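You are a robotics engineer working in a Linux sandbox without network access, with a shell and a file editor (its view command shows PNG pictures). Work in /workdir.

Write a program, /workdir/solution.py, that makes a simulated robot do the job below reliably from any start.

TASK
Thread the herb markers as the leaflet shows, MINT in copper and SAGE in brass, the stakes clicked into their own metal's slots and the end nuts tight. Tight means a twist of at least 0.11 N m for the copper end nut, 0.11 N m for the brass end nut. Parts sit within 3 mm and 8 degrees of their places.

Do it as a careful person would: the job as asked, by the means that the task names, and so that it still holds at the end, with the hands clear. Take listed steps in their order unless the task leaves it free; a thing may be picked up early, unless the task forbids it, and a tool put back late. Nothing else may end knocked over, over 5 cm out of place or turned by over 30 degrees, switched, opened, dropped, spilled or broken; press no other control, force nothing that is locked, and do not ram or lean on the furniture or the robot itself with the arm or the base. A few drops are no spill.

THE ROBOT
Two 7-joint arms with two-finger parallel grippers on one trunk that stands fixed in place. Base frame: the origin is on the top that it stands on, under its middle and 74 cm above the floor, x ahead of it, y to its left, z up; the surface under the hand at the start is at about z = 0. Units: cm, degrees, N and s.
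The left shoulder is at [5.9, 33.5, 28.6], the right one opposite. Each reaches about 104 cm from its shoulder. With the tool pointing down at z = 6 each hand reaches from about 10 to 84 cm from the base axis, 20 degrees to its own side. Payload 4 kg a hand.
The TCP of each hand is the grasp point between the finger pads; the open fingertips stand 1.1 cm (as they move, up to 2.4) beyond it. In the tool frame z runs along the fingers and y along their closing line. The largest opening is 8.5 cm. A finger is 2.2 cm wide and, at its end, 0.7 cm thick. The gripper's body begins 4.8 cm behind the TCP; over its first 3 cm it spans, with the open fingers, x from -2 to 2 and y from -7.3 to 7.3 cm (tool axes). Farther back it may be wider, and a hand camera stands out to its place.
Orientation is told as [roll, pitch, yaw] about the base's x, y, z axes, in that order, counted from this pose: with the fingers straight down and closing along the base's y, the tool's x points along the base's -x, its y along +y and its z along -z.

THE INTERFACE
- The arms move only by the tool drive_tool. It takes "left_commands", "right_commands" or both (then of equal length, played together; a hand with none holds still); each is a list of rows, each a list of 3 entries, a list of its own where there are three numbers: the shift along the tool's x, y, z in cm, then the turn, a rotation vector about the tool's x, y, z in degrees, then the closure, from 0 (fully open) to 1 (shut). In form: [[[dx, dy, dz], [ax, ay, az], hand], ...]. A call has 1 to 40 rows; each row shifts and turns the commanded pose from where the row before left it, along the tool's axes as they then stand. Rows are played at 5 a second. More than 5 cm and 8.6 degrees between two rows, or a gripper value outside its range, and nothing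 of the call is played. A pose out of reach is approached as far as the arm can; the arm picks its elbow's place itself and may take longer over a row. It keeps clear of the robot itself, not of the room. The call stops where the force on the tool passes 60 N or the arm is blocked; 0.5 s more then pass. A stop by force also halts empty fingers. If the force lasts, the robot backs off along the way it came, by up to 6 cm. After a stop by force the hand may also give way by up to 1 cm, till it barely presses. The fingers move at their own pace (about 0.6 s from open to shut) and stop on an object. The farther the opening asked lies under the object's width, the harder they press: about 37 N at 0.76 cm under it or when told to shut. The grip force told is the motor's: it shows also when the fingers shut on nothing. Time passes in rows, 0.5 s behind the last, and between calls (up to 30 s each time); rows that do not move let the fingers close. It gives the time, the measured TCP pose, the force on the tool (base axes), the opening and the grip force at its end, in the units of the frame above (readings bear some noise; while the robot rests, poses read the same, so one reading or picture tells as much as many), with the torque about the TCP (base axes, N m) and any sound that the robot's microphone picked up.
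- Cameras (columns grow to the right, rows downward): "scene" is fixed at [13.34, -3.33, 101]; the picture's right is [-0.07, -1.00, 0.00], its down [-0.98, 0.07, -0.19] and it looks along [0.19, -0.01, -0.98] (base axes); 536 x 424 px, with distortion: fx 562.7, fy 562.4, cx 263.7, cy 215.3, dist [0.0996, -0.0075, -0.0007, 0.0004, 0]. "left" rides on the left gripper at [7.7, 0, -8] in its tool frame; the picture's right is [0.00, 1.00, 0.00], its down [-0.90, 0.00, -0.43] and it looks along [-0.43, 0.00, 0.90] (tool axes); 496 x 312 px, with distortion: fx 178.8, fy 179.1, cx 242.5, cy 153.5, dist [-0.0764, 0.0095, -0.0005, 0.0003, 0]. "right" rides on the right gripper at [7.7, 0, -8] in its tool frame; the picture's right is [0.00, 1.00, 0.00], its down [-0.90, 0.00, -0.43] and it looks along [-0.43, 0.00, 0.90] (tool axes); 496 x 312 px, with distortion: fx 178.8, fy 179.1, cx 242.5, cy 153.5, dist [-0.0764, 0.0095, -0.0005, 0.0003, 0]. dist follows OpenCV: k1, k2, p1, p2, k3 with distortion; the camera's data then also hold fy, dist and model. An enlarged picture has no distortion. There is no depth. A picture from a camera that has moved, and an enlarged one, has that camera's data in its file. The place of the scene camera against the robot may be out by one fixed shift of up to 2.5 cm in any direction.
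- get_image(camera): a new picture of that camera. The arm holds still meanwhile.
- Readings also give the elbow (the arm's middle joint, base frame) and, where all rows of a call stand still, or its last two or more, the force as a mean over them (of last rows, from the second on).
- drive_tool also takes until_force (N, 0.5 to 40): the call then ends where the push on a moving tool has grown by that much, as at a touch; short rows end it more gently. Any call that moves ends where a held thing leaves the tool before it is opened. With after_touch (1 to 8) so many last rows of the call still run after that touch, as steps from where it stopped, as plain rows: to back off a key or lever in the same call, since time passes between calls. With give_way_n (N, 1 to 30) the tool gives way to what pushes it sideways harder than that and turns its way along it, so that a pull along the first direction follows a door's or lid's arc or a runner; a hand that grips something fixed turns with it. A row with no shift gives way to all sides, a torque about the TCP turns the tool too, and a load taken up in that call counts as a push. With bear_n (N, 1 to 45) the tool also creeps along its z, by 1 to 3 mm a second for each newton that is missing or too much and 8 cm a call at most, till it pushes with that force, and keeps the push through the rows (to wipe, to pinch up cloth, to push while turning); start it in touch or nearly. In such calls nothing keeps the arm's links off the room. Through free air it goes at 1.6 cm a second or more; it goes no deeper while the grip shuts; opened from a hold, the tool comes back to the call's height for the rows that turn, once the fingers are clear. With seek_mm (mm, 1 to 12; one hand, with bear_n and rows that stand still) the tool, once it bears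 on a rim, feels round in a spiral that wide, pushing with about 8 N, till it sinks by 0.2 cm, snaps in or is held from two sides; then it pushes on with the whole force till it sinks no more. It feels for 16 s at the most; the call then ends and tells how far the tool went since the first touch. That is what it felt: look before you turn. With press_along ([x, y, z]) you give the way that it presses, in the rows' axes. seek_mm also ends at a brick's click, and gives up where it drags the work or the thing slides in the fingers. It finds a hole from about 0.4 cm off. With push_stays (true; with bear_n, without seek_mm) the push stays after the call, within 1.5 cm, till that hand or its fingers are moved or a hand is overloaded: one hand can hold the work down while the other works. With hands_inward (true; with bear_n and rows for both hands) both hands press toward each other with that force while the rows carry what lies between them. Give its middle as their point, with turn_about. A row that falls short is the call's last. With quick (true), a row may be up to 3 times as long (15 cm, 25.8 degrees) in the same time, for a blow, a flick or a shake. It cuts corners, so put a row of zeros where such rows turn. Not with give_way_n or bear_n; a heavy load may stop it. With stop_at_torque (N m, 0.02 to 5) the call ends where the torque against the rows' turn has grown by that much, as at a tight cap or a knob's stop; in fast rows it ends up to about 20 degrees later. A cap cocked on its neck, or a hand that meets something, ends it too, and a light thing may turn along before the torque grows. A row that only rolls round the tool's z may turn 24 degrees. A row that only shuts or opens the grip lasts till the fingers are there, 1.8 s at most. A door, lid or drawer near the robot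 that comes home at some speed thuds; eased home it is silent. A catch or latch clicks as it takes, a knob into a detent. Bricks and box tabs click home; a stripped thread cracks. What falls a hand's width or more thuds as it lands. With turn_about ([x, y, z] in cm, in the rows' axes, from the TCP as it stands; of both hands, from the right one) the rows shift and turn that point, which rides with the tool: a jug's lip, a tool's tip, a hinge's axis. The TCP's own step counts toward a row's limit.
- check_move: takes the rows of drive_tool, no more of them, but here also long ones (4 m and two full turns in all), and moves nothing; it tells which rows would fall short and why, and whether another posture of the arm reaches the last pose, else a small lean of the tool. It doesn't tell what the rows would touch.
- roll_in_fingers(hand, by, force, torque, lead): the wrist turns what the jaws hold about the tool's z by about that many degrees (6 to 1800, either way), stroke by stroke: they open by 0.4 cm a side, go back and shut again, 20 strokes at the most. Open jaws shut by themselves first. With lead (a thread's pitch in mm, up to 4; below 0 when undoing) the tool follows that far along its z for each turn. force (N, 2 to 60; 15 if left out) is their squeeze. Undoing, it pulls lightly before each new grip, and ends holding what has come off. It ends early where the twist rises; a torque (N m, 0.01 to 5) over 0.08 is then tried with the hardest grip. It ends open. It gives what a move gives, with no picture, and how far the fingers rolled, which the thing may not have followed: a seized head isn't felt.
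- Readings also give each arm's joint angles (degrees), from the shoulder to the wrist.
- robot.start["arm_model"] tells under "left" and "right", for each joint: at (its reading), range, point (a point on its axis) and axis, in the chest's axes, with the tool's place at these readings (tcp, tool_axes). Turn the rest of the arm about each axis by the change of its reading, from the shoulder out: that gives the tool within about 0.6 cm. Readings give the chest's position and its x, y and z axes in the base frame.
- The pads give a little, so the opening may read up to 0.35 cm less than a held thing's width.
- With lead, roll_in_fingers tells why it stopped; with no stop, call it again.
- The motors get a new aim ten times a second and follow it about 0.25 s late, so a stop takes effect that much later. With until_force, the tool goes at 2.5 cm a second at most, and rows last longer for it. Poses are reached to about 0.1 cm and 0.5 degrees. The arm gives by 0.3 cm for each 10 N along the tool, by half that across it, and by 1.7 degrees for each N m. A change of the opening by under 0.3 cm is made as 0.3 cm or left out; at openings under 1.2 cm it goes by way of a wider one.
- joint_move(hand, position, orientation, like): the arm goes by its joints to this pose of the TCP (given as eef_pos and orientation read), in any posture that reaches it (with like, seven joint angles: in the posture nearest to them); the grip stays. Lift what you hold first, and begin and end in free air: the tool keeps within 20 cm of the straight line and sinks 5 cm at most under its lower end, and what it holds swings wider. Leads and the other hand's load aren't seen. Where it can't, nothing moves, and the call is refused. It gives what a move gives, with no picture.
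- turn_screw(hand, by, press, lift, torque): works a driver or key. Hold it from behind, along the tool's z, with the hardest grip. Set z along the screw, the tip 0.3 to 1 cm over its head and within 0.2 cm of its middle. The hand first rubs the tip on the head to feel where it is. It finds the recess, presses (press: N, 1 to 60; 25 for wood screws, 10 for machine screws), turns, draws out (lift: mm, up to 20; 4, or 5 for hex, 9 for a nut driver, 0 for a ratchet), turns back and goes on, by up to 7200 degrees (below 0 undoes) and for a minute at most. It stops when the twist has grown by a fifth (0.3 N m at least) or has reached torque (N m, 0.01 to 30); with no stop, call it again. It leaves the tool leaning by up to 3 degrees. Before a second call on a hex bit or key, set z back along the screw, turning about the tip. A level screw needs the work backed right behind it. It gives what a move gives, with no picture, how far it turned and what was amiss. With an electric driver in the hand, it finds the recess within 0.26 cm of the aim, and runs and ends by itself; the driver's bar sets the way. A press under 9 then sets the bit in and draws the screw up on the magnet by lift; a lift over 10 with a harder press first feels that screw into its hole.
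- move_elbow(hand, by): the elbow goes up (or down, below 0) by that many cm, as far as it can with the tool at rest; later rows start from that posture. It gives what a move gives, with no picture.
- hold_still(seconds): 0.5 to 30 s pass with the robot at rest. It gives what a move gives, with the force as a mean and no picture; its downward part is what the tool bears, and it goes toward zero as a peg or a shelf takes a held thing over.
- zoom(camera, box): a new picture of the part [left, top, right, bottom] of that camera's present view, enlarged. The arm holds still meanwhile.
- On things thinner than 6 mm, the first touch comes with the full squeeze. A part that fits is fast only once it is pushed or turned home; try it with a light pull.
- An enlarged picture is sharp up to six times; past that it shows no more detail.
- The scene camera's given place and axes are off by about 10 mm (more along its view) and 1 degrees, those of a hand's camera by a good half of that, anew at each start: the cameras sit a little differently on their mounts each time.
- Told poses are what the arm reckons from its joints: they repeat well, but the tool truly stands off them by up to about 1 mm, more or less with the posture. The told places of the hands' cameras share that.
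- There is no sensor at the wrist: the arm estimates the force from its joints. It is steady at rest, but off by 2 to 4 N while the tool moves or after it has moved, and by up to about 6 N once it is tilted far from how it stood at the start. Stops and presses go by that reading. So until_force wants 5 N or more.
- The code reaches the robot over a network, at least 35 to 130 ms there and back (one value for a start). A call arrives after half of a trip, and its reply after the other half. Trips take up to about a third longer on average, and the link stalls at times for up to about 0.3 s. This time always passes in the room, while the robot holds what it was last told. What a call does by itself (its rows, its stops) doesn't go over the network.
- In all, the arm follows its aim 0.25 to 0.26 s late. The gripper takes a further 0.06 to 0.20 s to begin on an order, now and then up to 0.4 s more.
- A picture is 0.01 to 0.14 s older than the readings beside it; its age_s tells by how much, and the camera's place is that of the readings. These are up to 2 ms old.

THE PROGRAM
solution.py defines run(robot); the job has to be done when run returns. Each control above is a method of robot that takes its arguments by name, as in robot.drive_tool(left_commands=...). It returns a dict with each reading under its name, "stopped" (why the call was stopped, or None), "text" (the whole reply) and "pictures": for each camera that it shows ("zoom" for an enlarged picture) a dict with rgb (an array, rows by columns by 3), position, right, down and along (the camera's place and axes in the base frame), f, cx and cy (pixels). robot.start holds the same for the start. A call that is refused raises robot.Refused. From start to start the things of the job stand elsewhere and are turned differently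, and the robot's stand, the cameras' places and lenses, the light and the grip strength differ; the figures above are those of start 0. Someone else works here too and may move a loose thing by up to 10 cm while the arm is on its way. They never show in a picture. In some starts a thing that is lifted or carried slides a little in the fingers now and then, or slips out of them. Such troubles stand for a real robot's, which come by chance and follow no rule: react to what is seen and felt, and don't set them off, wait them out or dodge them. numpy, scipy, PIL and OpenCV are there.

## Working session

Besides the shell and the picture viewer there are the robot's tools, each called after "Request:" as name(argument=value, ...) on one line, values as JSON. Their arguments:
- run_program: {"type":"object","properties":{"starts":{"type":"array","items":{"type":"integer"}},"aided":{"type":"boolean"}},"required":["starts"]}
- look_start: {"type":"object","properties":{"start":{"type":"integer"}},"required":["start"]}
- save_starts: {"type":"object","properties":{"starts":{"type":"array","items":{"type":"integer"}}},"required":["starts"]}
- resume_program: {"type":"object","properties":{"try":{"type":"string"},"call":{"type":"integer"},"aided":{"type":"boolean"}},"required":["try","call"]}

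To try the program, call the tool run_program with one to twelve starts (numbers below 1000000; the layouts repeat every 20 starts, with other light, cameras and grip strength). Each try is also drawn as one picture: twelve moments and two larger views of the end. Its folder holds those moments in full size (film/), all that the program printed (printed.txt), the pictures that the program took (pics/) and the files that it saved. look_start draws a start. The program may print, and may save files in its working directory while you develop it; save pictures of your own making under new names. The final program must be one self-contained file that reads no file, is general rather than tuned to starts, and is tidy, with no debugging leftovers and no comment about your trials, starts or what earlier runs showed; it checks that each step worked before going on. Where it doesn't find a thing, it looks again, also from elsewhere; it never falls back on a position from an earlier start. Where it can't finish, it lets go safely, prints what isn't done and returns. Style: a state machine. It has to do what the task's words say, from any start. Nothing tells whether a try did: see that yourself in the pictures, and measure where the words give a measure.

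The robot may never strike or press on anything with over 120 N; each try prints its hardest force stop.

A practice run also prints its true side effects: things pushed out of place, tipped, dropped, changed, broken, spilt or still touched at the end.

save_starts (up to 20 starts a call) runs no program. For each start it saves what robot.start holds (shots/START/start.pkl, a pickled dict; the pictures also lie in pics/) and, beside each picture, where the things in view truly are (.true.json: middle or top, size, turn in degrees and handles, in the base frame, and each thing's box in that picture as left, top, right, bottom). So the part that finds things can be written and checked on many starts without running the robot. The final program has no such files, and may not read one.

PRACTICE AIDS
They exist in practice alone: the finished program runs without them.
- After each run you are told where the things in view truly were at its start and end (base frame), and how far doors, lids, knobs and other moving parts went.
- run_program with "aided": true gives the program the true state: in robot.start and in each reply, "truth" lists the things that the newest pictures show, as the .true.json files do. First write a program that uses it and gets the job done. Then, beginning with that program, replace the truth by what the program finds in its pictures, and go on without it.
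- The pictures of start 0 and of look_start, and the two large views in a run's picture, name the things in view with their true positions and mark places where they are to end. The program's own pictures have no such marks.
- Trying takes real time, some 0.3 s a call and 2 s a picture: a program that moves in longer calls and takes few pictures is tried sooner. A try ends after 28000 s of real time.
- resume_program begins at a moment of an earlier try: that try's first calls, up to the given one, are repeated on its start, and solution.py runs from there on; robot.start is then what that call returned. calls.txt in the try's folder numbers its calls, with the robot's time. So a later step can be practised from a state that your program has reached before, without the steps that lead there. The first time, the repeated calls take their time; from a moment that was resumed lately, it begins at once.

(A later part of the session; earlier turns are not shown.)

Request:
run_program(starts=[30,31,32,33,35,36,37,38,39])

```text
start 30: the program ran to its end; ended at 1332 s after 548 calls; force stops 0; side effects: none; picture: runs/035_start30/film.png
truly, at the start (base frame, cm): threading jig middle [29.6, -1.0, 3.7], turned -173.0 degrees; round glass bead middle [33.2, -40.9, 1.4], turned -5.0 degrees; teal letter bead middle [40.2, 23.4, 1.7], turned -27.0 degrees; pink letter bead middle [42.1, 15.4, 1.3], turned -51.0 degrees; yellow letter bead middle [28.2, 27.8, 1.7], turned 160.0 degrees; red letter bead middle [26.2, 9.9, 1.7], turned 128.0 degrees; round glass bead middle [34.1, -19.3, 0.6], turned -139.0 degrees; blue letter bead middle [24.6, 22.3, 1.7], turned 169.0 degrees; green letter bead middle [24.1, 27.0, 1.7], turned 86.0 degrees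; orange letter bead middle [20.9, 17.4, 0.9], turned 88.0 degrees; purple letter bead middle [21.5, 13.4, 0.9], turned -2.0 degrees; copper marker stake middle [31.7, -25.4, 2.8], turned -85.0 degrees; copper end nut middle [45.3, -24.2, 0.9], turned 16.0 degrees; brass marker stake middle [32.1, -30.9, 2.8], turned -85.0 degrees; brass end nut middle [26.7, -22.6, 1.7], turned 83.0 degrees; leaflet middle [54.8, 5.5, 13.3], turned -92.0 degrees
truly, at the end (base frame, cm): threading jig middle [29.6, -1.1, 3.7], turned -173.0 degrees; round glass bead middle [25.2, -1.6, 9.2], turned 57.0 degrees; teal letter bead middle [34.2, -0.6, 10.7], turned -83.0 degrees; pink letter bead middle [34.1, -0.6, 12.5], turned -83.0 degrees; yellow letter bead middle [34.1, -0.6, 14.3], turned -173.0 degrees; red letter bead middle [34.2, -0.6, 16.1], turned -175.0 degrees; round glass bead middle [34.1, -0.5, 9.2], turned -134.0 degrees; blue letter bead middle [25.1, -1.6, 10.7], turned -173.0 degrees; green letter bead middle [25.1, -1.6, 12.5], turned 97.0 degrees; orange letter bead middle [25.2, -1.6, 14.3], turned 96.0 degrees; purple letter bead middle [25.2, -1.6, 16.1], turned 5.0 degrees; copper marker stake middle [34.1, -0.5, 9.5], turned 7.0 degrees; copper end nut middle [34.1, -0.5, 17.9], turned -170.0 degrees; brass marker stake middle [25.1, -1.6, 9.5], turned 7.0 degrees; brass end nut middle [25.1, -1.6, 17.9], turned 80.0 degrees; purple cloth middle [46.7, 43.4, 1.6], its own corners [[43.3, 54.6, 0.1], [37.9, 41.1, 1.3], [44.1, 27.6, 2.2], [57.8, 45.7, 0.1]], 37% lying open

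start 31: the program ran to its end; ended at 833 s after 463 calls; force stops 0; side effects: none; picture: runs/035_start31/film.png
truly, at the start (base frame, cm): threading jig middle [31.7, 0.6, 3.7], turned -14.0 degrees; round glass bead middle [31.3, -31.3, 0.6], turned 17.0 degrees; teal letter bead middle [31.5, 34.9, 1.7], turned 130.0 degrees; pink letter bead middle [23.7, 29.8, 1.7], turned 144.0 degrees; yellow letter bead middle [41.2, 30.2, 1.7], turned -11.0 degrees; red letter bead middle [32.2, 41.1, 0.9], turned -9.0 degrees; round glass bead middle [19.9, -10.1, 0.9], turned -86.0 degrees; blue letter bead middle [21.6, 39.6, 0.9], turned 94.0 degrees; green letter bead middle [24.2, 36.5, 1.7], turned 15.0 degrees; orange letter bead middle [29.1, 24.3, 1.7], turned -123.0 degrees; purple letter bead middle [25.4, 20.0, 1.7], turned 132.0 degrees; copper marker stake middle [32.5, -12.9, 2.8], turned -89.0 degrees; copper end nut middle [23.3, -26.0, 1.7], turned 150.0 degrees; brass marker stake middle [32.6, -18.4, 2.8], turned -89.0 degrees; brass end nut middle [38.7, -27.1, 1.7], turned 177.0 degrees; grey letter bead middle [38.3, 20.8, 1.7], turned -78.0 degrees
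truly, at the end (base frame, cm): threading jig middle [31.7, 0.6, 3.7], turned -14.0 degrees; round glass bead middle [27.4, 1.7, 9.2], turned 97.0 degrees; teal letter bead middle [27.3, 1.6, 10.7], turned 79.0 degrees; pink letter bead middle [27.4, 1.7, 12.5], turned 167.0 degrees; yellow letter bead middle [38.0, 12.0, 0.9], turned -90.0 degrees; red letter bead middle [32.2, 41.1, 0.9], turned -9.0 degrees; blue letter bead middle [36.1, -0.6, 10.7], turned -104.0 degrees; green letter bead middle [36.2, -0.5, 12.5], turned -14.0 degrees; orange letter bead middle [36.1, -0.6, 14.3], turned -103.0 degrees; purple letter bead middle [25.4, 20.0, 1.7], turned 132.0 degrees; copper marker stake middle [27.4, 1.6, 9.5], turned -15.0 degrees; copper end nut middle [23.3, -26.0, 1.7], turned 150.0 degrees; brass marker stake middle [36.1, -0.5, 9.5], turned -12.0 degrees; brass end nut middle [38.7, -27.1, 1.7], turned 177.0 degrees; teal t-shirt middle [38.0, -43.7, 3.2], its own corners (two of the hem, then the upper outer ends) [[38.4, -51.6, 0.1], [37.6, -44.4, 0.1], [47.8, -38.8, 0.1], [30.3, -49.2, 0.1]], the middle of its top edge [40.2, -35.3, 0.5], 20% lying open; white letter bead middle [38.1, 26.0, 1.7], turned -85.0 degrees
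THREAD: the jig is not where it was
THREAD: the jig is not where it was
THREAD: the jig is not where it was
THREAD: the jig is not where it was
THREAD: the jig is not where it was
THREAD: the jig is not where it was
THREAD: the jig is not where it was
THREAD: the jig is not where it was
THREAD: the jig is not where it was
THREAD: the jig is not where it was
THREAD: the jig is not where it was
THREAD: the jig is not where it was
Not done: I bead on the copper stake
Not done: S bead on the brass stake
Not done: M bead on the copper stake
Not done: copper end nut on the copper stake
Not done: brass end nut on the brass stake

start 32: the program ran to its end; ended at 1570 s after 644 calls; force stops 0; side effects: none; picture: runs/035_start32/film.png
truly, at the start (base frame, cm): threading jig middle [31.1, 8.4, 3.7], turned 1.0 degrees; round glass bead middle [37.2, -31.2, 0.6], turned 62.0 degrees; teal letter bead middle [36.7, 31.7, 1.7], turned -177.0 degrees; pink letter bead middle [26.6, 15.8, 0.9], turned -178.0 degrees; yellow letter bead middle [42.2, 20.2, 0.9], turned -156.0 degrees; red letter bead middle [22.0, 30.6, 1.4], turned -59.0 degrees; round glass bead middle [23.1, -25.7, 1.4], turned -91.0 degrees; blue letter bead middle [31.6, 35.7, 1.7], turned -165.0 degrees; green letter bead middle [24.0, 24.7, 1.7], turned 126.0 degrees; orange letter bead middle [41.9, 29.8, 1.3], turned -54.0 degrees; purple letter bead middle [21.8, 17.5, 0.9], turned -10.0 degrees; copper marker stake middle [33.0, -13.5, 2.8], turned -90.0 degrees; copper end nut middle [30.0, -31.3, 0.9], turned 55.0 degrees; brass marker stake middle [33.0, -19.0, 2.8], turned -90.0 degrees; brass end nut middle [43.2, -23.9, 1.7], turned 166.0 degrees; leaflet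 middle [55.3, 14.1, 13.3], turned -90.0 degrees
truly, at the end (base frame, cm): threading jig middle [32.1, 6.5, 3.7], turned 12.0 degrees; round glass bead middle [36.5, 7.4, 9.2], turned 164.0 degrees; teal letter bead middle [27.7, 5.5, 10.7], turned -167.0 degrees; pink letter bead middle [27.8, 5.5, 12.5], turned 102.0 degrees; yellow letter bead middle [27.8, 5.5, 14.3], turned -167.0 degrees; red letter bead middle [27.8, 5.5, 16.1], turned 12.0 degrees; round glass bead middle [27.7, 5.5, 9.2], turned -145.0 degrees; blue letter bead middle [36.5, 7.4, 10.7], turned -171.0 degrees; green letter bead middle [36.5, 7.4, 12.5], turned 96.0 degrees; orange letter bead middle [36.5, 7.4, 14.3], turned -87.0 degrees; purple letter bead middle [36.5, 7.4, 16.1], turned 88.0 degrees; copper marker stake middle [27.7, 5.5, 9.5], turned 12.0 degrees; copper end nut middle [27.7, 5.5, 17.9], turned -173.0 degrees; brass marker stake middle [36.5, 7.5, 9.5], turned -168.0 degrees; brass end nut middle [36.5, 7.5, 17.9], turned 53.0 degrees; teal t-shirt middle [38.0, -43.7, 3.2], its own corners (two of the hem, then the upper outer ends) [[38.5, -51.6, 0.1], [37.6, -44.4, 0.1], [47.8, -38.7, 0.1], [30.3, -49.2, 0.1]], the middle of its top edge [40.2, -35.3, 0.5], 20% lying open
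INSERT: the blade did not find the slot
INSERT: the blade did not find the slot
THREAD: the jig is not where it was
THREAD: the M bead did not find the rod
THREAD: the jig is not where it was

start 33: the program ran to its end; ended at 1438 s after 596 calls; force stops 0; side effects: none; picture: runs/035_start33/film.png
truly, at the start (base frame, cm): threading jig middle [27.2, 0.0, 3.7], turned -170.0 degrees; round glass bead middle [45.2, -29.4, 0.6], turned -97.0 degrees; teal letter bead middle [42.1, 12.8, 0.9], turned -32.0 degrees; pink letter bead middle [29.2, 33.4, 1.7], turned -17.0 degrees; yellow letter bead middle [33.8, 37.2, 0.9], turned 163.0 degrees; red letter bead middle [29.8, 17.1, 1.7], turned 126.0 degrees; round glass bead middle [31.1, -36.5, 0.6], turned 76.0 degrees; blue letter bead middle [24.3, 12.5, 1.7], turned 157.0 degrees; green letter bead middle [42.1, 25.6, 0.9], turned -99.0 degrees; orange letter bead middle [30.4, 27.0, 1.7], turned -115.0 degrees; purple letter bead middle [25.2, 16.4, 1.7], turned 65.0 degrees; copper marker stake middle [31.7, -18.0, 2.8], turned -90.0 degrees; copper end nut middle [37.5, -30.0, 1.7], turned -46.0 degrees; brass marker stake middle [31.7, -23.5, 2.8], turned -90.0 degrees; brass end nut middle [30.0, -29.0, 1.7], turned -155.0 degrees; leaflet middle [56.9, 1.3, 13.3], turned -90.0 degrees
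truly, at the end (base frame, cm): threading jig middle [27.3, -0.2, 3.7], turned -170.0 degrees; round glass bead middle [22.9, -1.0, 9.2], turned -26.0 degrees; teal letter bead middle [31.7, 0.6, 10.7], turned -78.0 degrees; pink letter bead middle [31.6, 0.6, 12.5], turned 11.0 degrees; yellow letter bead middle [31.7, 0.6, 14.3], turned -80.0 degrees; red letter bead middle [31.7, 0.6, 16.1], turned 99.0 degrees; round glass bead middle [31.7, 0.6, 9.2], turned 139.0 degrees; blue letter bead middle [22.9, -1.0, 10.7], turned -169.0 degrees; green letter bead middle [22.9, -1.0, 12.5], turned -80.0 degrees; orange letter bead middle [22.9, -1.0, 14.3], turned -170.0 degrees; purple letter bead middle [22.9, -1.0, 16.1], turned 99.0 degrees; copper marker stake middle [31.7, 0.6, 9.5], turned 10.0 degrees; copper end nut middle [31.7, 0.6, 17.9], turned 52.0 degrees; brass marker stake middle [22.8, -1.0, 9.5], turned 11.0 degrees; brass end nut middle [22.8, -1.0, 17.9], turned -5.0 degrees; teal t-shirt middle [38.0, -48.7, 3.2], its own corners (two of the hem, then the upper outer ends) [[38.5, -56.6, 0.1], [37.6, -49.4, 0.1], [47.8, -43.7, 0.1], [30.3, -54.2, 0.1]], the middle of its top edge [40.2, -40.3, 0.5], 20% lying open

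start 35: the program ran to its end; ended at 1542 s after 665 calls; force stops 0; side effects: none; picture: runs/035_start35/film.png
truly, at the start (base frame, cm): threading jig middle [34.2, -8.0, 3.7], turned 39.0 degrees; round glass bead middle [36.5, -35.8, 1.4], turned -95.0 degrees; teal letter bead middle [27.8, 14.3, 1.7], turned -161.0 degrees; pink letter bead middle [28.1, 28.8, 1.7], turned 5.0 degrees; yellow letter bead middle [24.1, 8.7, 1.7], turned -53.0 degrees; red letter bead middle [28.9, 4.8, 0.9], turned 155.0 degrees; round glass bead middle [26.9, -36.0, 1.4], turned -153.0 degrees; blue letter bead middle [28.3, 22.1, 1.7], turned -151.0 degrees; green letter bead middle [34.9, 24.5, 1.7], turned 152.0 degrees; orange letter bead middle [32.8, 12.6, 1.7], turned -66.0 degrees; purple letter bead middle [20.7, 20.9, 0.9], turned 78.0 degrees; copper marker stake middle [32.5, -24.1, 2.8], turned -91.0 degrees; copper end nut middle [45.4, -28.5, 0.9], turned -40.0 degrees; brass marker stake middle [32.4, -29.6, 2.8], turned -91.0 degrees; brass end nut middle [42.9, -37.2, 1.7], turned 116.0 degrees; green bead board middle [32.3, -30.6, 1.3], turned -91.0 degrees
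truly, at the end (base frame, cm): threading jig middle [34.2, -8.0, 3.7], turned 39.0 degrees; round glass bead middle [37.8, -5.2, 9.2], turned -34.0 degrees; teal letter bead middle [30.7, -10.9, 10.7], turned 129.0 degrees; pink letter bead middle [30.7, -10.9, 12.5], turned -51.0 degrees; yellow letter bead middle [30.7, -10.9, 14.3], turned -52.0 degrees; red letter bead middle [30.7, -10.9, 16.1], turned 130.0 degrees; round glass bead middle [30.8, -10.9, 9.2], turned 172.0 degrees; blue letter bead middle [37.8, -5.2, 10.7], turned -140.0 degrees; green letter bead middle [37.8, -5.2, 12.5], turned 129.0 degrees; orange letter bead middle [37.8, -5.2, 14.3], turned -51.0 degrees; purple letter bead middle [37.8, -5.3, 16.1], turned -141.0 degrees; copper marker stake middle [30.7, -10.9, 9.5], turned 39.0 degrees; copper end nut middle [30.7, -10.9, 17.9], turned 177.0 degrees; brass marker stake middle [37.7, -5.2, 9.5], turned 39.0 degrees; brass end nut middle [37.7, -5.2, 17.9], turned -125.0 degrees; purple cloth middle [46.7, 43.4, 1.6], its own corners [[43.3, 54.6, 0.1], [37.9, 41.1, 1.3], [44.1, 27.6, 2.2], [57.8, 45.7, 0.1]], 37% lying open
INSERT: the blade did not find the slot
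INSERT: the blade did not find the slot
PICK_PART: the fingers did not close on it

start 36: the program ran to its end; ended at 1648 s after 743 calls; force stops 0; side effects: none; picture: runs/035_start36/film.png
truly, at the start (base frame, cm): threading jig middle [23.7, 2.9, 3.7], turned 172.0 degrees; round glass bead middle [12.5, -29.1, 1.4], turned 138.0 degrees; teal letter bead middle [11.7, 16.2, 0.9], turned 129.0 degrees; pink letter bead middle [24.8, 14.4, 0.9], turned -44.0 degrees; yellow letter bead middle [13.1, 20.1, 1.7], turned -21.0 degrees; red letter bead middle [16.7, 21.3, 1.7], turned -59.0 degrees; round glass bead middle [31.0, -21.5, 1.4], turned 74.0 degrees; blue letter bead middle [13.3, 30.7, 1.7], turned 38.0 degrees; green letter bead middle [13.4, 34.5, 1.7], turned -34.0 degrees; orange letter bead middle [22.1, 37.5, 1.7], turned -111.0 degrees; purple letter bead middle [11.4, 26.1, 0.9], turned -120.0 degrees; copper marker stake middle [22.7, -12.9, 2.8], turned -88.0 degrees; copper end nut middle [32.8, -26.7, 1.7], turned 31.0 degrees; brass marker stake middle [22.9, -18.4, 2.8], turned -88.0 degrees; brass end nut middle [9.7, -5.8, 0.8], turned -164.0 degrees; leaflet middle [47.3, 2.2, 13.3], turned -90.0 degrees
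truly, at the end (base frame, cm): threading jig middle [23.8, 2.8, 3.7], turned 172.0 degrees; round glass bead middle [28.3, 2.3, 9.2], turned -7.0 degrees; teal letter bead middle [28.2, 2.3, 10.7], turned 173.0 degrees; pink letter bead middle [28.2, 2.2, 12.5], turned -8.0 degrees; yellow letter bead middle [28.2, 2.2, 14.3], turned -98.0 degrees; red letter bead middle [28.2, 2.2, 16.1], turned -8.0 degrees; round glass bead middle [19.3, 3.4, 9.2], turned 66.0 degrees; blue letter bead middle [19.3, 3.4, 10.7], turned 83.0 degrees; green letter bead middle [19.3, 3.4, 12.5], turned -7.0 degrees; orange letter bead middle [19.3, 3.4, 14.3], turned 83.0 degrees; purple letter bead middle [19.3, 3.4, 16.1], turned 172.0 degrees; copper marker stake middle [28.2, 2.2, 9.5], turned -7.0 degrees; copper end nut middle [28.2, 2.2, 17.9], turned -103.0 degrees; brass marker stake middle [19.3, 3.4, 9.5], turned -8.0 degrees; brass end nut middle [19.3, 3.4, 17.9], turned 130.0 degrees; teal t-shirt middle [28.0, -43.7, 3.2], its own corners (two of the hem, then the upper outer ends) [[28.5, -51.6, 0.1], [27.6, -44.4, 0.1], [37.8, -38.7, 0.1], [20.3, -49.2, 0.1]], the middle of its top edge [30.2, -35.3, 0.5], 20% lying open

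start 37: the program ran to its end; ended at 1495 s after 623 calls; force stops 0; side effects: none; picture: runs/035_start37/film.png
truly, at the start (base frame, cm): threading jig middle [38.5, -3.4, 3.7], turned 64.0 degrees; round glass bead middle [27.2, -34.6, 1.4], turned -30.0 degrees; teal letter bead middle [47.2, 17.4, 0.9], turned 4.0 degrees; pink letter bead middle [36.8, 13.5, 1.7], turned -147.0 degrees; yellow letter bead middle [31.2, 32.9, 1.7], turned -114.0 degrees; red letter bead middle [45.8, 11.1, 0.9], turned 64.0 degrees; round glass bead middle [44.0, -33.8, 1.4], turned 122.0 degrees; blue letter bead middle [33.1, 21.6, 1.7], turned -172.0 degrees; green letter bead middle [39.6, 32.3, 1.7], turned 153.0 degrees; orange letter bead middle [25.4, 16.7, 0.9], turned -67.0 degrees; purple letter bead middle [25.7, 33.7, 0.9], turned 163.0 degrees; copper marker stake middle [38.0, -18.5, 2.8], turned -90.0 degrees; copper end nut middle [49.6, -36.4, 0.9], turned -168.0 degrees; brass marker stake middle [38.0, -24.0, 2.8], turned -90.0 degrees; brass end nut middle [42.4, -27.7, 1.7], turned -35.0 degrees; green bead board middle [37.9, -25.0, 1.3], turned -90.0 degrees
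truly, at the end (base frame, cm): threading jig middle [38.6, -3.4, 3.7], turned 64.0 degrees; round glass bead middle [36.6, -7.4, 9.2], turned -51.0 degrees; teal letter bead middle [36.7, -7.5, 10.7], turned -24.0 degrees; pink letter bead middle [36.7, -7.4, 12.5], turned -115.0 degrees; yellow letter bead middle [36.6, -7.5, 14.3], turned -116.0 degrees; red letter bead middle [36.6, -7.5, 16.1], turned 63.0 degrees; round glass bead middle [40.6, 0.6, 9.2], turned 133.0 degrees; blue letter bead middle [40.6, 0.5, 10.7], turned 155.0 degrees; green letter bead middle [40.6, 0.6, 12.5], turned 154.0 degrees; orange letter bead middle [40.6, 0.6, 14.3], turned 63.0 degrees; purple letter bead middle [40.6, 0.6, 16.1], turned -117.0 degrees; copper marker stake middle [36.6, -7.5, 9.5], turned 61.0 degrees; copper end nut middle [36.6, -7.5, 17.9], turned -83.0 degrees; brass marker stake middle [40.6, 0.6, 9.5], turned 61.0 degrees; brass end nut middle [40.6, 0.6, 17.9], turned -95.0 degrees; teal t-shirt middle [43.0, -48.7, 3.2], its own corners (two of the hem, then the upper outer ends) [[43.5, -56.6, 0.1], [42.6, -49.4, 0.1], [52.8, -43.7, 0.1], [35.3, -54.2, 0.1]], the middle of its top edge [45.2, -40.3, 0.5], 20% lying open
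INSERT: the blade did not find the slot

start 38: the program ran to its end; ended at 1381 s after 584 calls; force stops 0; side effects: none; picture: runs/035_start38/film.png
truly, at the start (base frame, cm): threading jig middle [27.0, 5.0, 3.7], turned 168.0 degrees; round glass bead middle [21.3, -12.6, 0.9], turned 89.0 degrees; teal letter bead middle [32.3, 18.8, 1.7], turned 90.0 degrees; pink letter bead middle [31.7, 31.7, 1.7], turned -119.0 degrees; yellow letter bead middle [42.1, 25.8, 0.9], turned 19.0 degrees; red letter bead middle [24.4, 21.6, 1.7], turned 31.0 degrees; round glass bead middle [22.7, -27.4, 1.4], turned 91.0 degrees; blue letter bead middle [27.3, 38.8, 1.7], turned -57.0 degrees; green letter bead middle [40.6, 22.0, 1.7], turned 86.0 degrees; orange letter bead middle [24.6, 16.2, 0.9], turned 167.0 degrees; purple letter bead middle [40.8, 31.5, 1.7], turned 85.0 degrees; copper marker stake middle [33.8, -13.8, 2.8], turned -97.0 degrees; copper end nut middle [32.1, -27.7, 1.7], turned -143.0 degrees; brass marker stake middle [33.1, -19.3, 2.8], turned -97.0 degrees; brass end nut middle [38.3, -24.5, 1.7], turned 3.0 degrees; leaflet middle [57.8, 2.9, 13.3], turned -92.0 degrees
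truly, at the end (base frame, cm): threading jig middle [27.1, 5.0, 3.7], turned 168.0 degrees; round glass bead middle [22.8, 6.0, 9.2], turned 162.0 degrees; teal letter bead middle [31.6, 4.0, 10.7], turned 78.0 degrees; pink letter bead middle [31.6, 4.1, 12.5], turned 168.0 degrees; yellow letter bead middle [31.6, 4.1, 14.3], turned -12.0 degrees; red letter bead middle [31.6, 4.0, 16.1], turned 77.0 degrees; round glass bead middle [31.5, 4.1, 9.2], turned 42.0 degrees; blue letter bead middle [22.8, 6.0, 10.7], turned 168.0 degrees; green letter bead middle [22.8, 6.0, 12.5], turned 78.0 degrees; orange letter bead middle [22.8, 5.9, 14.3], turned 167.0 degrees; purple letter bead middle [22.8, 5.9, 16.1], turned -15.0 degrees; copper marker stake middle [31.5, 4.1, 9.5], turned -13.0 degrees; copper end nut middle [31.5, 4.1, 17.9], turned 53.0 degrees; brass marker stake middle [22.7, 6.0, 9.5], turned -13.0 degrees; brass end nut middle [22.7, 6.0, 17.9], turned -69.0 degrees; teal t-shirt middle [38.0, -43.7, 3.2], its own corners (two of the hem, then the upper outer ends) [[38.5, -51.6, 0.1], [37.6, -44.4, 0.1], [47.8, -38.7, 0.1], [30.3, -49.2, 0.1]], the middle of its top edge [40.2, -35.3, 0.5], 20% lying open

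start 39: the program ran to its end; ended at 1646 s after 703 calls; force stops 0; side effects: none; picture: runs/035_start39/film.png
truly, at the start (base frame, cm): threading jig middle [28.4, -12.0, 3.7], turned 6.0 degrees; round glass bead middle [26.8, -43.8, 1.4], turned 140.0 degrees; teal letter bead middle [37.2, 7.5, 0.9], turned -62.0 degrees; pink letter bead middle [22.9, 4.7, 1.7], turned -157.0 degrees; yellow letter bead middle [19.0, 1.1, 0.9], turned 65.0 degrees; red letter bead middle [25.5, 18.8, 1.7], turned -16.0 degrees; round glass bead middle [16.0, -31.8, 0.6], turned -115.0 degrees; blue letter bead middle [35.3, 1.4, 1.3], turned 48.0 degrees; green letter bead middle [27.7, 13.3, 1.7], turned -164.0 degrees; orange letter bead middle [38.2, 13.0, 0.9], turned 152.0 degrees; purple letter bead middle [26.5, 25.8, 0.9], turned 89.0 degrees; copper marker stake middle [28.0, -28.5, 2.8], turned -90.0 degrees; copper end nut middle [38.4, -45.9, 0.9], turned -107.0 degrees; brass marker stake middle [28.0, -34.0, 2.8], turned -90.0 degrees; brass end nut middle [17.0, -43.7, 1.7], turned -6.0 degrees; teal t-shirt middle [33.0, -58.7, 3.2], its own corners (two of the hem, then the upper outer ends) [[33.4, -66.6, 0.1], [32.6, -59.4, 0.1], [42.8, -53.8, 0.1], [25.3, -64.2, 0.1]], the middle of its top edge [35.2, -50.3, 0.5], 20% lying open
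truly, at the end (base frame, cm): threading jig middle [28.4, -12.1, 3.7], turned 6.0 degrees; round glass bead middle [24.0, -12.5, 9.2], turned 141.0 degrees; teal letter bead middle [23.9, -12.5, 10.7], turned -83.0 degrees; pink letter bead middle [23.9, -12.5, 12.5], turned -174.0 degrees; yellow letter bead middle [23.9, -12.6, 14.3], turned 96.0 degrees; red letter bead middle [23.9, -12.5, 16.1], turned 6.0 degrees; round glass bead middle [32.8, -11.5, 9.2], turned -174.0 degrees; blue letter bead middle [32.9, -11.6, 10.7], turned 96.0 degrees; green letter bead middle [32.9, -11.5, 12.5], turned -173.0 degrees; orange letter bead middle [32.9, -11.5, 14.3], turned 6.0 degrees; purple letter bead middle [32.9, -11.5, 16.1], turned 7.0 degrees; copper marker stake middle [23.9, -12.6, 9.5], turned 6.0 degrees; copper end nut middle [23.9, -12.6, 17.9], turned 171.0 degrees; brass marker stake middle [32.9, -11.6, 9.5], turned 7.0 degrees; brass end nut middle [32.9, -11.6, 17.9], turned 147.0 degrees; purple cloth middle [41.8, 38.3, 1.6], its own corners [[38.3, 49.5, 0.1], [32.9, 36.0, 1.4], [39.1, 22.6, 2.2], [52.8, 40.7, 0.1]], 37% lying open
SET_DOWN: it has slipped out of the fingers
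THREAD: it has slipped out of the fingers
```

```bash
cd /workdir; cp /tmp/sol_B.py solution.py; grep -n "track_jig" runs/035_start31/trace.txt | awk '{print $1,$4,$6}' | tr '\n' ';' | cut -c1-3000; echo; n=$(grep -n "SETBACK" runs/035_start31/trace.txt | head -1 | cut -d: -f1); sed -n "$((n-14)),$((n+40))p" runs/035_start31/trace.txt | cut -c1-220
```

```text
86: 0.10903822954239713 0.72;110: 0.07053969959846652 0.89;150: 0.06084499775938756 0.75;175: 0.05591615984182103 0.80;204: 0.04202684025183393 0.81;220: 0.07906105269411189 0.88;277: 0.11275878001023552 0.87;293: 0.04956955365870958 0.84;378: 0.10851195932503681 0.86;394: 0.03837785502904416 0.82;421: 0.0207614839028185 0.78;438: 0.052325791830826654 0.77;493: 0.09466667107872441 0.66;509: 0.06673777130181185 0.88;564: 0.05056175533167808 0.82;580: 0.0426872900135233 0.86;607: 0.02518750555607866 0.79;625: 0.03135006494164865 0.82;662: None 0.60;664: None 0.35;670: None 0.59;672: None 0.41;678: None 0.59;680: None 0.35;686: None 0.60;688: None 0.41;694: None 0.58;696: None 0.33;702: None 0.59;704: None 0.33;710: None 0.58;712: None 0.33;718: None 0.59;720: None 0.42;726: None 0.58;728: None 0.32;734: None 0.58;736: None 0.33;742: None 0.59;744: None 0.33;750: None 0.58;752: None 0.37;

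    follow: share 0.68 moved [-0.06  0.04  0.  ] -0.4 
  #412 t=784 drive_tool left  -> [41.19 30.13  6.26] z[ 0.  0. -1.] yaw 79 gap 3.38 F[-0.7  2.   1.6] 
  #413 t=786 drive_tool left {'until_force': 6.0} -> [41.21 30.12  3.82] z[-0. -0. -1.] yaw 79 gap 3.38 F[-1.7  2.1  0.8] 
  #414 t=787 drive_tool left  -> [41.2  30.15  3.96] z[ 0.  0. -1.] yaw 79 gap 1.79 F[0.3 3.5 1.5] 
  #415 zoom left
    in_fingers: agree 0.69 held [-0.03  0.02  2.21] z[ 0.  0. -1.] change [-0.03  0.02  0.  ] 0.0 
  #416 t=789 drive_tool left  -> [41.19 30.16 10.93] z[ 0. -0. -1.] yaw 79 gap 1.79 F[-1.   3.6  1.5] 
== THREAD after #416 t=789 : I bead on the copper stake
  #417 t=791 joint_move left  -> [48.58 15.28 20.62] z[ 0.17 -0.03 -0.98] yaw 39 gap 1.79 F[-0.8  2.1 -0.3] 
  #418 t=793 joint_move left  -> [27.32  1.6  23.93] z[-0.  0. -1.] yaw -12 gap 1.79 F[ 0.9  0.9 -0.3] 
  #419 zoom left
    track_jig: moved None share 0.60 [31.74  0.54  7.4 ] z[ 0. -0.  1.] head 165.8
  #420 get_image left
    track_jig: moved None share 0.35 [31.74  0.54  7.4 ] z[ 0. -0.  1.] head 165.8
  SETBACK the jig is not where it was
== RECOVER after #420 t=793 : I bead on the copper stake
== THREAD after #420 t=793 : I bead on the copper stake
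  #421 t=795 joint_move left  -> [27.32  1.61 23.93] z[-0.  0. -1.] yaw -12 gap 1.79 F[0.2 1.4 0.5] 
  #422 zoom left
    track_jig: moved None share 0.59 [31.74  0.54  7.4 ] z[ 0. -0.  1.] head 165.8
  #423 get_image left
    track_jig: moved None share 0.41 [31.74  0.54  7.4 ] z[ 0. -0.  1.] head 165.8
  SETBACK the jig is not where it was
== RECOVER after #423 t=795 : I bead on the copper stake
== THREAD after #423 t=795 : I bead on the copper stake
  #424 t=798 joint_move left  -> [27.32  1.6  23.93] z[-0.  0. -1.] yaw -12 gap 1.79 F[0.3 1.3 0.8] 
  #425 zoom left
    track_jig: moved None share 0.59 [31.74  0.54  7.4 ] z[ 0. -0.  1.] head 165.8
  #426 get_image left
    track_jig: moved None share 0.35 [31.74  0.54  7.4 ] z[ 0. -0.  1.] head 165.8
  SETBACK the jig is not where it was
== RECOVER after #426 t=798 : I bead on the copper stake
== THREAD after #426 t=798 : I bead on the copper stake
  #427 t=800 joint_move left  -> [27.32  1.6  23.93] z[-0.  0. -1.] yaw -12 gap 1.79 F[0.3 1.2 0.7] 
  #428 zoom left
    track_jig: moved None share 0.60 [31.74  0.54  7.4 ] z[ 0. -0.  1.] head 165.8
  #429 get_image left
    track_jig: moved None share 0.41 [31.74  0.54  7.4 ] z[ 0. -0.  1.] head 165.8
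  SETBACK the jig is not where it was
== RECOVER after #429 t=800 : I bead on the copper stake
== THREAD after #429 t=800 : I bead on the copper stake
  #430 t=803 joint_move left  -> [27.32  1.6  23.93] z[-0.  0. -1.] yaw -12 gap 1.79 F[0.2 1.2 0.6] 
  #431 zoom left
    track_jig: moved None share 0.58 [31.74  0.54  7.4 ] z[ 0. -0.  1.] head 165.8
  #432 get_image left
    track_jig: moved None share 0.33 [31.74  0.54  7.4 ] z[ 0. -0.  1.] head 165.8
  SETBACK the jig is not where it was
== RECOVER after #432 t=803 : I bead on the copper stake
== THREAD after #432 t=803 : I bead on the copper stake
  #433 t=805 joint_move left  -> [27.32  1.61 23.93] z[-0.  0. -1.] yaw -12 gap 1.79 F[0.2 1.3 0.6] 
  #434 zoom left
    track_jig: moved None share 0.59 [31.74  0.54  7.4 ] z[ 0. -0.  1.] head 165.8
  #435 get_image left
    track_jig: moved None share 0.33 [31.74  0.54  7.4 ] z[ 0. -0.  1.] head 165.8
  SETBACK the jig is not where it was
```

```bash
cd /workdir; cat show.py; cat tr.sh; cat summ.py
```

```text
# show.py RUNDIR cols scale n1 n2 ... : logged pictures with fitted outlines
from lib import *
import sys
d=readlog(os.path.basename(sys.argv[1])); ims=[]
for l in d['log']:
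    if any(str(l['n'])==t or l['tag'].endswith('_'+t) for t in sys.argv[4:]):
        e=Eye(l['mount']); e.error=l['eye']; v=View(l['pic'],e,l['tool'],[s.moved(l['tool']) for s in hand_screens(l['gap'])])
        im=bgr(v.rgb)
        for name,F in l.get('drawn',[]): overlay(v,globals()[name],F,im=im)
        cv2.putText(im,l['tag'],(4,16),0,.6,(0,255,255),2); ims.append(im)
montage(ims,'v/m.png',int(sys.argv[2]),float(sys.argv[3]))
#!/bin/bash
# tr.sh RUN from to : trace between call numbers
awk -v a=$2 -v b=$3 '{ if (match($0,/^  #[0-9]+/)) n=substr($0,4,RLENGTH-3)+0; if (n>=a && n<=b) print }' /workdir/runs/$1/trace.txt | grep -v "^  #[0-9]* zoom" | sed 's/head pan, tilt: [^|]*|//; s/drive_tool/dt/; s/joint_move/jm/; s/; the commanded pos.*//' | cut -c1-${4:-240}
# summ.py NNN : compact story of each try
import sys,glob,re
for p in sorted(glob.glob(f'/workdir/runs/{sys.argv[1]}_start*/trace.txt'),key=lambda p:int(re.search(r'start(\d+)',p)[1])):
    L=open(p).read().split('\n'); out=[]; cur=''; n=0
    for l in L:
        m=re.match(r'== (\w+) after #(\d+) t=(\d+) : ?(.*)',l)
        if m:
            st,n=m[1],m[2]
            if st=='NEXT_STEP': out.append(' |'+(m[4].split(' on ')[0].replace(' bead','').replace(' stake in its slot','St').replace(' end nut','Nut').replace('copper','Cu').replace('brass','Br').replace('glass','gl')))
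            elif st in('SEARCH','SET_DOWN','SQUARE','RETAKE'): out.append(f' {st.lower()}@{n}')
            elif st=='CHECK' and cur=='CHECK': out.append(f' recheck@{n}')
            cur=st
        elif 'SETBACK' in l: out.append(f'\n   [{cur}@{n}: {l.strip()[8:90]}]')
        elif 'seek_mm' in l: out.append(' seek'+(re.search(r'first touch: (\[.*?\])',l) or [0,'?'])[1].replace(' ',''))
        elif 'recognise' in l and '-> None' in l: out.append(f' unrec@{n}')
        elif 'leant' in l or 'thud' in l or 'crack' in l or 'left the' in l: out.append(f'\n   <{l.split()[0]} {l[l.index("F["):][15:130]}>')
        elif l.startswith(('Traceback','peak')) or 'Error' in l: out.append('\n   '+l[:150])
        elif 'in_fingers: agree' in l:
            m=re.search(r'change \[(.*?)\] ([\d.]+)',l); c=[float(x) for x in m[1].split()]
            if max(map(abs,c))>(.3 if cur=='PICK_PART' else .15) or float(m[2])>4: out.append(f' slid@{n}({cur[:4]} {c} {m[2]})')
        elif 'hanging_stake: share' in l and 'None' not in l:
            m=re.search(r'foot moved \[(.*?)\]',l); c=[float(x) for x in m[1].split()]
            if max(map(abs,c))>.3: out.append(f' swung@{n}{c}')
        elif re.search(r'(in_fingers|hanging_stake|offered_stake|on_axis):.*None',l): out.append(f' {l.split(":")[0].strip()}None@{n}')
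    t=''.join(out); print(p.split('/')[-2]+':'+(t if len(t)<1500 else t[:1100]+' ... '+t[-300:]))
```

```bash
cd /workdir; python3 show.py runs/035_start31 2 1.0 419 420 389 313 2>&1 | tail -2; grep -n "track_jig" -B1 runs/035_start31/trace.txt | grep zoom | awk '{print $2}' | tr '\n' ' ' | cut -c1-200
```

```text
#63 #79 #107 #124 #141 #150 #185 #194 #248 #257 #273 #283 #318 #327 #361 #370 #386 #397 #419 #422 #425 #428 #431 #434 #437 #440 #443 #446 #449 #452 
```

View /workdir/v/m.png

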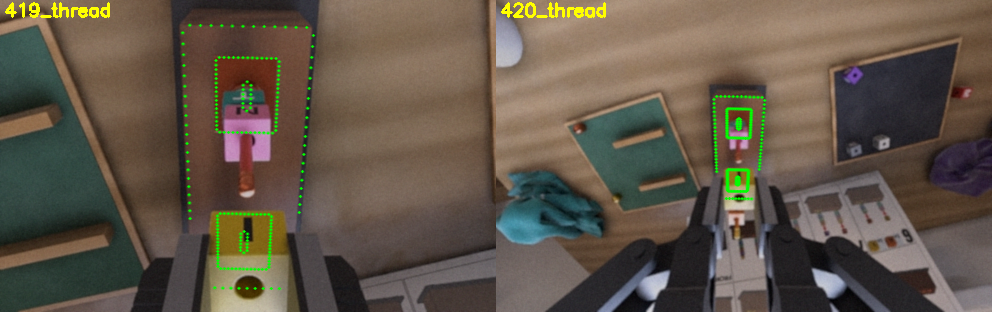

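```bash
cd /workdir; python3 summ.py 035 | cut -c1-700
```

```text
035_start30: |CuSt seek[-0.05,0.02,-6.16] on_axisNone@74 |BrSt seek[-0.02,0.02,-6.05] on_axisNone@115 |gl on_axisNone@141 |gl on_axisNone@166 |E |T |G |N |A set_down@285 |I |S |M |CuNut on_axisNone@418 on_axisNone@469 |BrNut on_axisNone@494 on_axisNone@544 |
   peak MB 607 cpu 181
035_start31: |CuSt on_axisNone@77 |BrSt on_axisNone@122 |gl on_axisNone@148 |gl set_down@164 on_axisNone@192 |E set_down@209 set_down@227 |T |G set_down@297 |N set_down@340 |A seek[-0.29,0.03,-4.36] |I
   [THREAD@416: the jig is not where it was]
   [THREAD@420: the jig is not where it was]
   [THREAD@423: the jig is not where it was]
   [THREAD@426: the jig is not where it was]
   [THREAD@429: the jig is not where it was]
   [THREAD@432: the jig is not where it was]
   [THREAD@435: the jig is not where it was]
   [THREAD@438: the jig is not where it was]
   [THREAD@441: the jig is not where it was]
   [THREAD@444: the jig is not where it was]
   [THREAD@447: the jig is not where it was]
   [THREAD@450: the jig is not where it was] slid@453(WITH [0.01, -0.0, 0.37] 1.9)
   peak MB 607 cpu 204
035_start32: |CuSt swung@59[0.22, -0.21, -0.46] seek[-0.22,0.0,-6.14] on_axisNone@74 |BrSt seek[0.53,0.15,-0.22]
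   [INSERT@100: the blade did not find the slot] swung@112[-0.72, -0.04, 0.17] seek[0.01,0.08,-0.12]
   [INSERT@112: the blade did not find the slot] set_down@123 swung@153[0.02, 0.19, 0.38] seek[-0.43,-0.36,-0.23] on_axisNone@169 recheck@172 on_axisNone@172 |gl on_axisNone@198 |gl in_fingersNone@205 on_axisNone@223 |E |T |G |N set_down@319 |A |I |S on_axisNone@426 recheck@429 |M set_down@444
   [THREAD@465: the jig is not where it was] seek[0.89,-0.04,0.09]
   [THREAD@468: the M bead did not find the rod]
   [THREAD@477: the jig is not where it was] |CuNut on_axisNone@513 on_axisNone@564 |BrNut on_axisNone@589 on_axisNone@640 |
   peak MB 607 cpu 236
035_start33: |CuSt seek[-0.08,0.03,-6.23] on_axisNone@74 |BrSt seek[0.1,0.06,-5.95] on_axisNone@119 |gl on_axisNone@145 |gl on_axisNone@176 |E |T |G set_down@241 set_down@259 |N |A |I set_down@362 |S |M |CuNut on_axisNone@468 on_axisNone@519 |BrNut on_axisNone@540 on_axisNone@591 |
   peak MB 607 cpu 186
035_start35: |CuSt seek[0.1,0.0,-0.16]
   [INSERT@59: the blade did not find the slot] seek[0.14,0.0,-0.13]
   [INSERT@72: the blade did not find the slot] set_down@84 on_axisNone@129 |BrSt on_axisNone@172 |gl on_axisNone@198 |gl on_axisNone@223 |E |T
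   [PICK_PART@257: the fingers did not close on it] search@265 |G |N |A |I |S set_down@410 set_down@430 |M set_down@477 |CuNut on_axisNone@532 on_axisNone@585 |BrNut on_axisNone@610 on_axisNone@661 |
   peak MB 607 cpu 215
035_start36: |CuSt on_axisNone@77 |BrSt seek[-0.11,-0.08,-6.01] on_axisNone@121 |gl set_down@137 on_axisNone@166 |gl on_axisNone@191 |E set_down@208 |T set_down@254 |G set_down@298 |N set_down@345 |A set_down@395 |I set_down@439 |S set_down@485 |M set_down@531 |CuNut on_axisNone@585 on_axisNone@636 |BrNut set_down@655 on_axisNone@687 on_axisNone@738 |
   peak MB 608 cpu 251
035_start37: |CuSt seek[0.05,0.27,-1.08] on_axisNone@83 |BrSt seek[-0.03,0.15,-0.2]
   [INSERT@109: the blade did not find the slot] on_axisNone@141 |gl on_axisNone@168 |gl on_axisNone@193 |E |T |G |N |A set_down@315 |I |S set_down@388 set_down@406 seek[-0.19,0.07,-2.58] |M |CuNut on_axisNone@488 on_axisNone@541 |BrNut on_axisNone@566 on_axisNone@619 |
   peak MB 607 cpu 203
035_start38: |CuSt on_axisNone@80 |BrSt on_axisNone@124 |gl set_down@140 on_axisNone@168 |gl set_down@183 on_axisNone@212 |E |T |G |N |A |I |S |M |CuNut unrec@424 search@428 on_axisNone@453 on_axisNone@503 |BrNut on_axisNone@528 on_axisNone@579 |
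   peak MB 608 cpu 212
035_start39: |CuSt on_axisNone@78 |BrSt seek[-0.16,-0.05,-5.94] on_axisNone@122 |gl on_axisNone@148 |gl set_down@163 on_axisNone@191 |E slid@199(PICK [-0.08, 0.02, -0.14] 4.1) |T |G |N |A set_down@311 set_down@329 |I |S set_down@402 |M |CuNut on_axisNone@481 on_axisNone@533 |BrNut set_down@548
   <#549 9] stopped (right hand): the held thing left the tool; the commanded pose is now the measured one>
   [SET_DOWN@548: it has slipped out of the fingers] search@549 set_down@563
   <#583 2] heard: thud | stopped (right hand): the held thing left the tool; the commanded pose is now the measured one>
   [THREAD@581: it has slipped out of the fingers] search@583 set_down@599 set_down@619 on_axisNone@648 on_axisNone@699 |
   peak MB 607 cpu 261
```

```bash
cd /workdir; cat dev/c_room.py | sed -n 1,104p
```

```text
# ---------------------------------------------------------------- room to move in

class Block:
    """A box with rounded edges; with zero sides it is a capsule or a ball."""

    def __init__(self, frame, half, radius=0.0):
        self.frame, self.half, self.radius = frame, np.array(half, float), radius

    @classmethod
    def between(cls, low, high, frame=np.eye(4), radius=0.0):
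        low, high = np.array(low, float), np.array(high, float)
        return cls(frame @ pose(place=(low + high) / 2), np.abs(high - low) / 2, radius)

    @classmethod
    def capsule(cls, a, b, radius):
        a, b = np.array(a, float), np.array(b, float)
        return cls(pose(swing(Z, b - a), (a + b) / 2), (0, 0, np.linalg.norm(b - a) / 2), radius)

    def moved(self, frame):
        return Block(frame @ self.frame, self.half, self.radius)

    def distance(self, points):
        over = np.abs((points - self.frame[:3, 3]) @ self.frame[:3, :3]) - self.half
        return np.linalg.norm(np.maximum(over, 0), axis=-1) + np.minimum(over.max(axis=-1), 0) - self.radius

    def hides(self, eye, points):
        """Which of the points lie behind or in this block as seen from the eye."""
        back, half = inverse(self.frame), self.half + self.radius
        start = carry(back, eye)
        rays = carry(back, points) - start
        rays[np.abs(rays) < 1e-9] = 1e-9
        a, b = (-half - start) / rays, (half - start) / rays
        enters, leaves = np.minimum(a, b).max(axis=-1), np.maximum(a, b).min(axis=-1)
        return (enters < leaves) & (enters < 1) & (leaves > 0)


OPEN = 8.5
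PAD_HALF, PAD_THICK = 1.1, 0.75
PALM = -4.8
CAMERA = np.array([7.7, 0.0, -8.0])


def fingertip(gap):
    """How far the fingertips stand beyond the TCP at an opening."""
    return 5.7 * np.sqrt(1 - (gap / 11.4 - 0.105) ** 2) - 3.28


def hand_balls(gap):
    """The hand as rows of x, y, z and radius in the tool frame."""
    tip, inner = fingertip(gap), gap / 2
    pad = grid(np.linspace(-PAD_HALF, PAD_HALF, 5), (inner, inner + PAD_THICK),
               tip - np.array([0, 0.4, 0.9, 1.5, 2.2, 3.0]), [0.0])
    knuckle, elbow = np.array([0, inner + 1.1, tip - 4.3, 1.1]), np.array([0, 4.6 + 0.15 * gap, -6.5, 1.5])
    link = np.linspace(knuckle, elbow, 4)
    half = np.vstack([pad, link + (0.7, 0, 0, 0), link - (0.7, 0, 0, 0),
                      [(0, 1.2, -6.9, 2.1), (0, 3.4, -7.5, 2.1), (6.0, 2.4, -15.7, 2.8)]])
    body = [(8.4, 0, -9.9, 2.4), (5.5, 0, -11, 2.0), (-3.6, 0, -10.5, 2.2), (0, 0, -11.5, 4.1)]
    wrist = [(0, 0, z, 4.6) for z in (-16, -21, -26)]
    return np.vstack([half, half * (1, -1, 1, 1), body, wrist])


def hand_blocks(gap):
    """The hand and wrist as an obstacle for the other arm."""
    tip, outer = fingertip(gap), gap / 2 + PAD_THICK
    return [Block.between((-PAD_HALF, -outer, tip), (PAD_HALF, outer, tip - 3.5)),
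            Block.between((-1, -outer - 1.5, tip - 4.2), (1, outer + 1.5, -5), radius=1.0),
            Block.between((-1, -6.3, -5.5), (1, 6.3, -9), radius=1.0),
            Block.between((0, -2.5, -10), (8.4, 2.5, -16), radius=2.5), Block.capsule((0, 0, -11), (0, 0, -31), 5)]


def hand_screens(gap):
    """Blocks that cover what the hand hides from its own camera."""
    tip, inner = fingertip(gap), gap / 2
    blocks = [Block.between((-2.1, -7.5, -10), (2.1, 7.5, PALM + 0.1))]
    for side in (1, -1):
        blocks += [Block.between((-1.17, side * (inner + 0.04), tip + 0.07), (1.17, side * (inner + 0.9), tip - 3.8)),
                   Block.between((-2.0, side * (inner - 0.1), tip - 3.7), (2.0, side * (inner + 4.5), PALM))]
    return blocks


def clearance(balls, blocks):
    """The least distance from rows of balls (the last two axes) to any of the blocks."""
    gaps = [(block.distance(balls[..., :3]) - balls[..., 3]).min(axis=-1) for block in blocks]
    return np.min(gaps, axis=0) if gaps else np.full(balls.shape[:-2], 99.0)


def place_balls(frames, balls):
    frames = np.asarray(frames).reshape(-1, 4, 4)
    centres = balls[:, :3] @ frames[:, :3, :3].transpose(0, 2, 1) + frames[:, None, :3, 3]
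    return np.concatenate([centres, np.broadcast_to(balls[:, 3:], centres.shape[:2] + (1,))], axis=-1)


def arm_balls(arm, joints):
    """The outer half of the upper arm, the forearm and the wrist, for rows of joint angles."""
    elbows, wrists, _ = arm.forward(joints)
    upper = np.linspace((arm.shoulder + elbows) / 2, elbows, 4, axis=1)
    centres = np.concatenate([upper, np.linspace(elbows, wrists, 7, axis=1)[:, 1:]], axis=1)
    return np.concatenate([centres, np.full(centres.shape[:2] + (1,), 5.5)], axis=-1)


TABLE = Block.between((-60, -150, -20), (150, 150, 0))
TRUNK = [Block.capsule((-2, 0, 0), (-2, 0, 110), 4.0), Block.between((-10, -4.5, 0), (7, 4.5, 13))]
```

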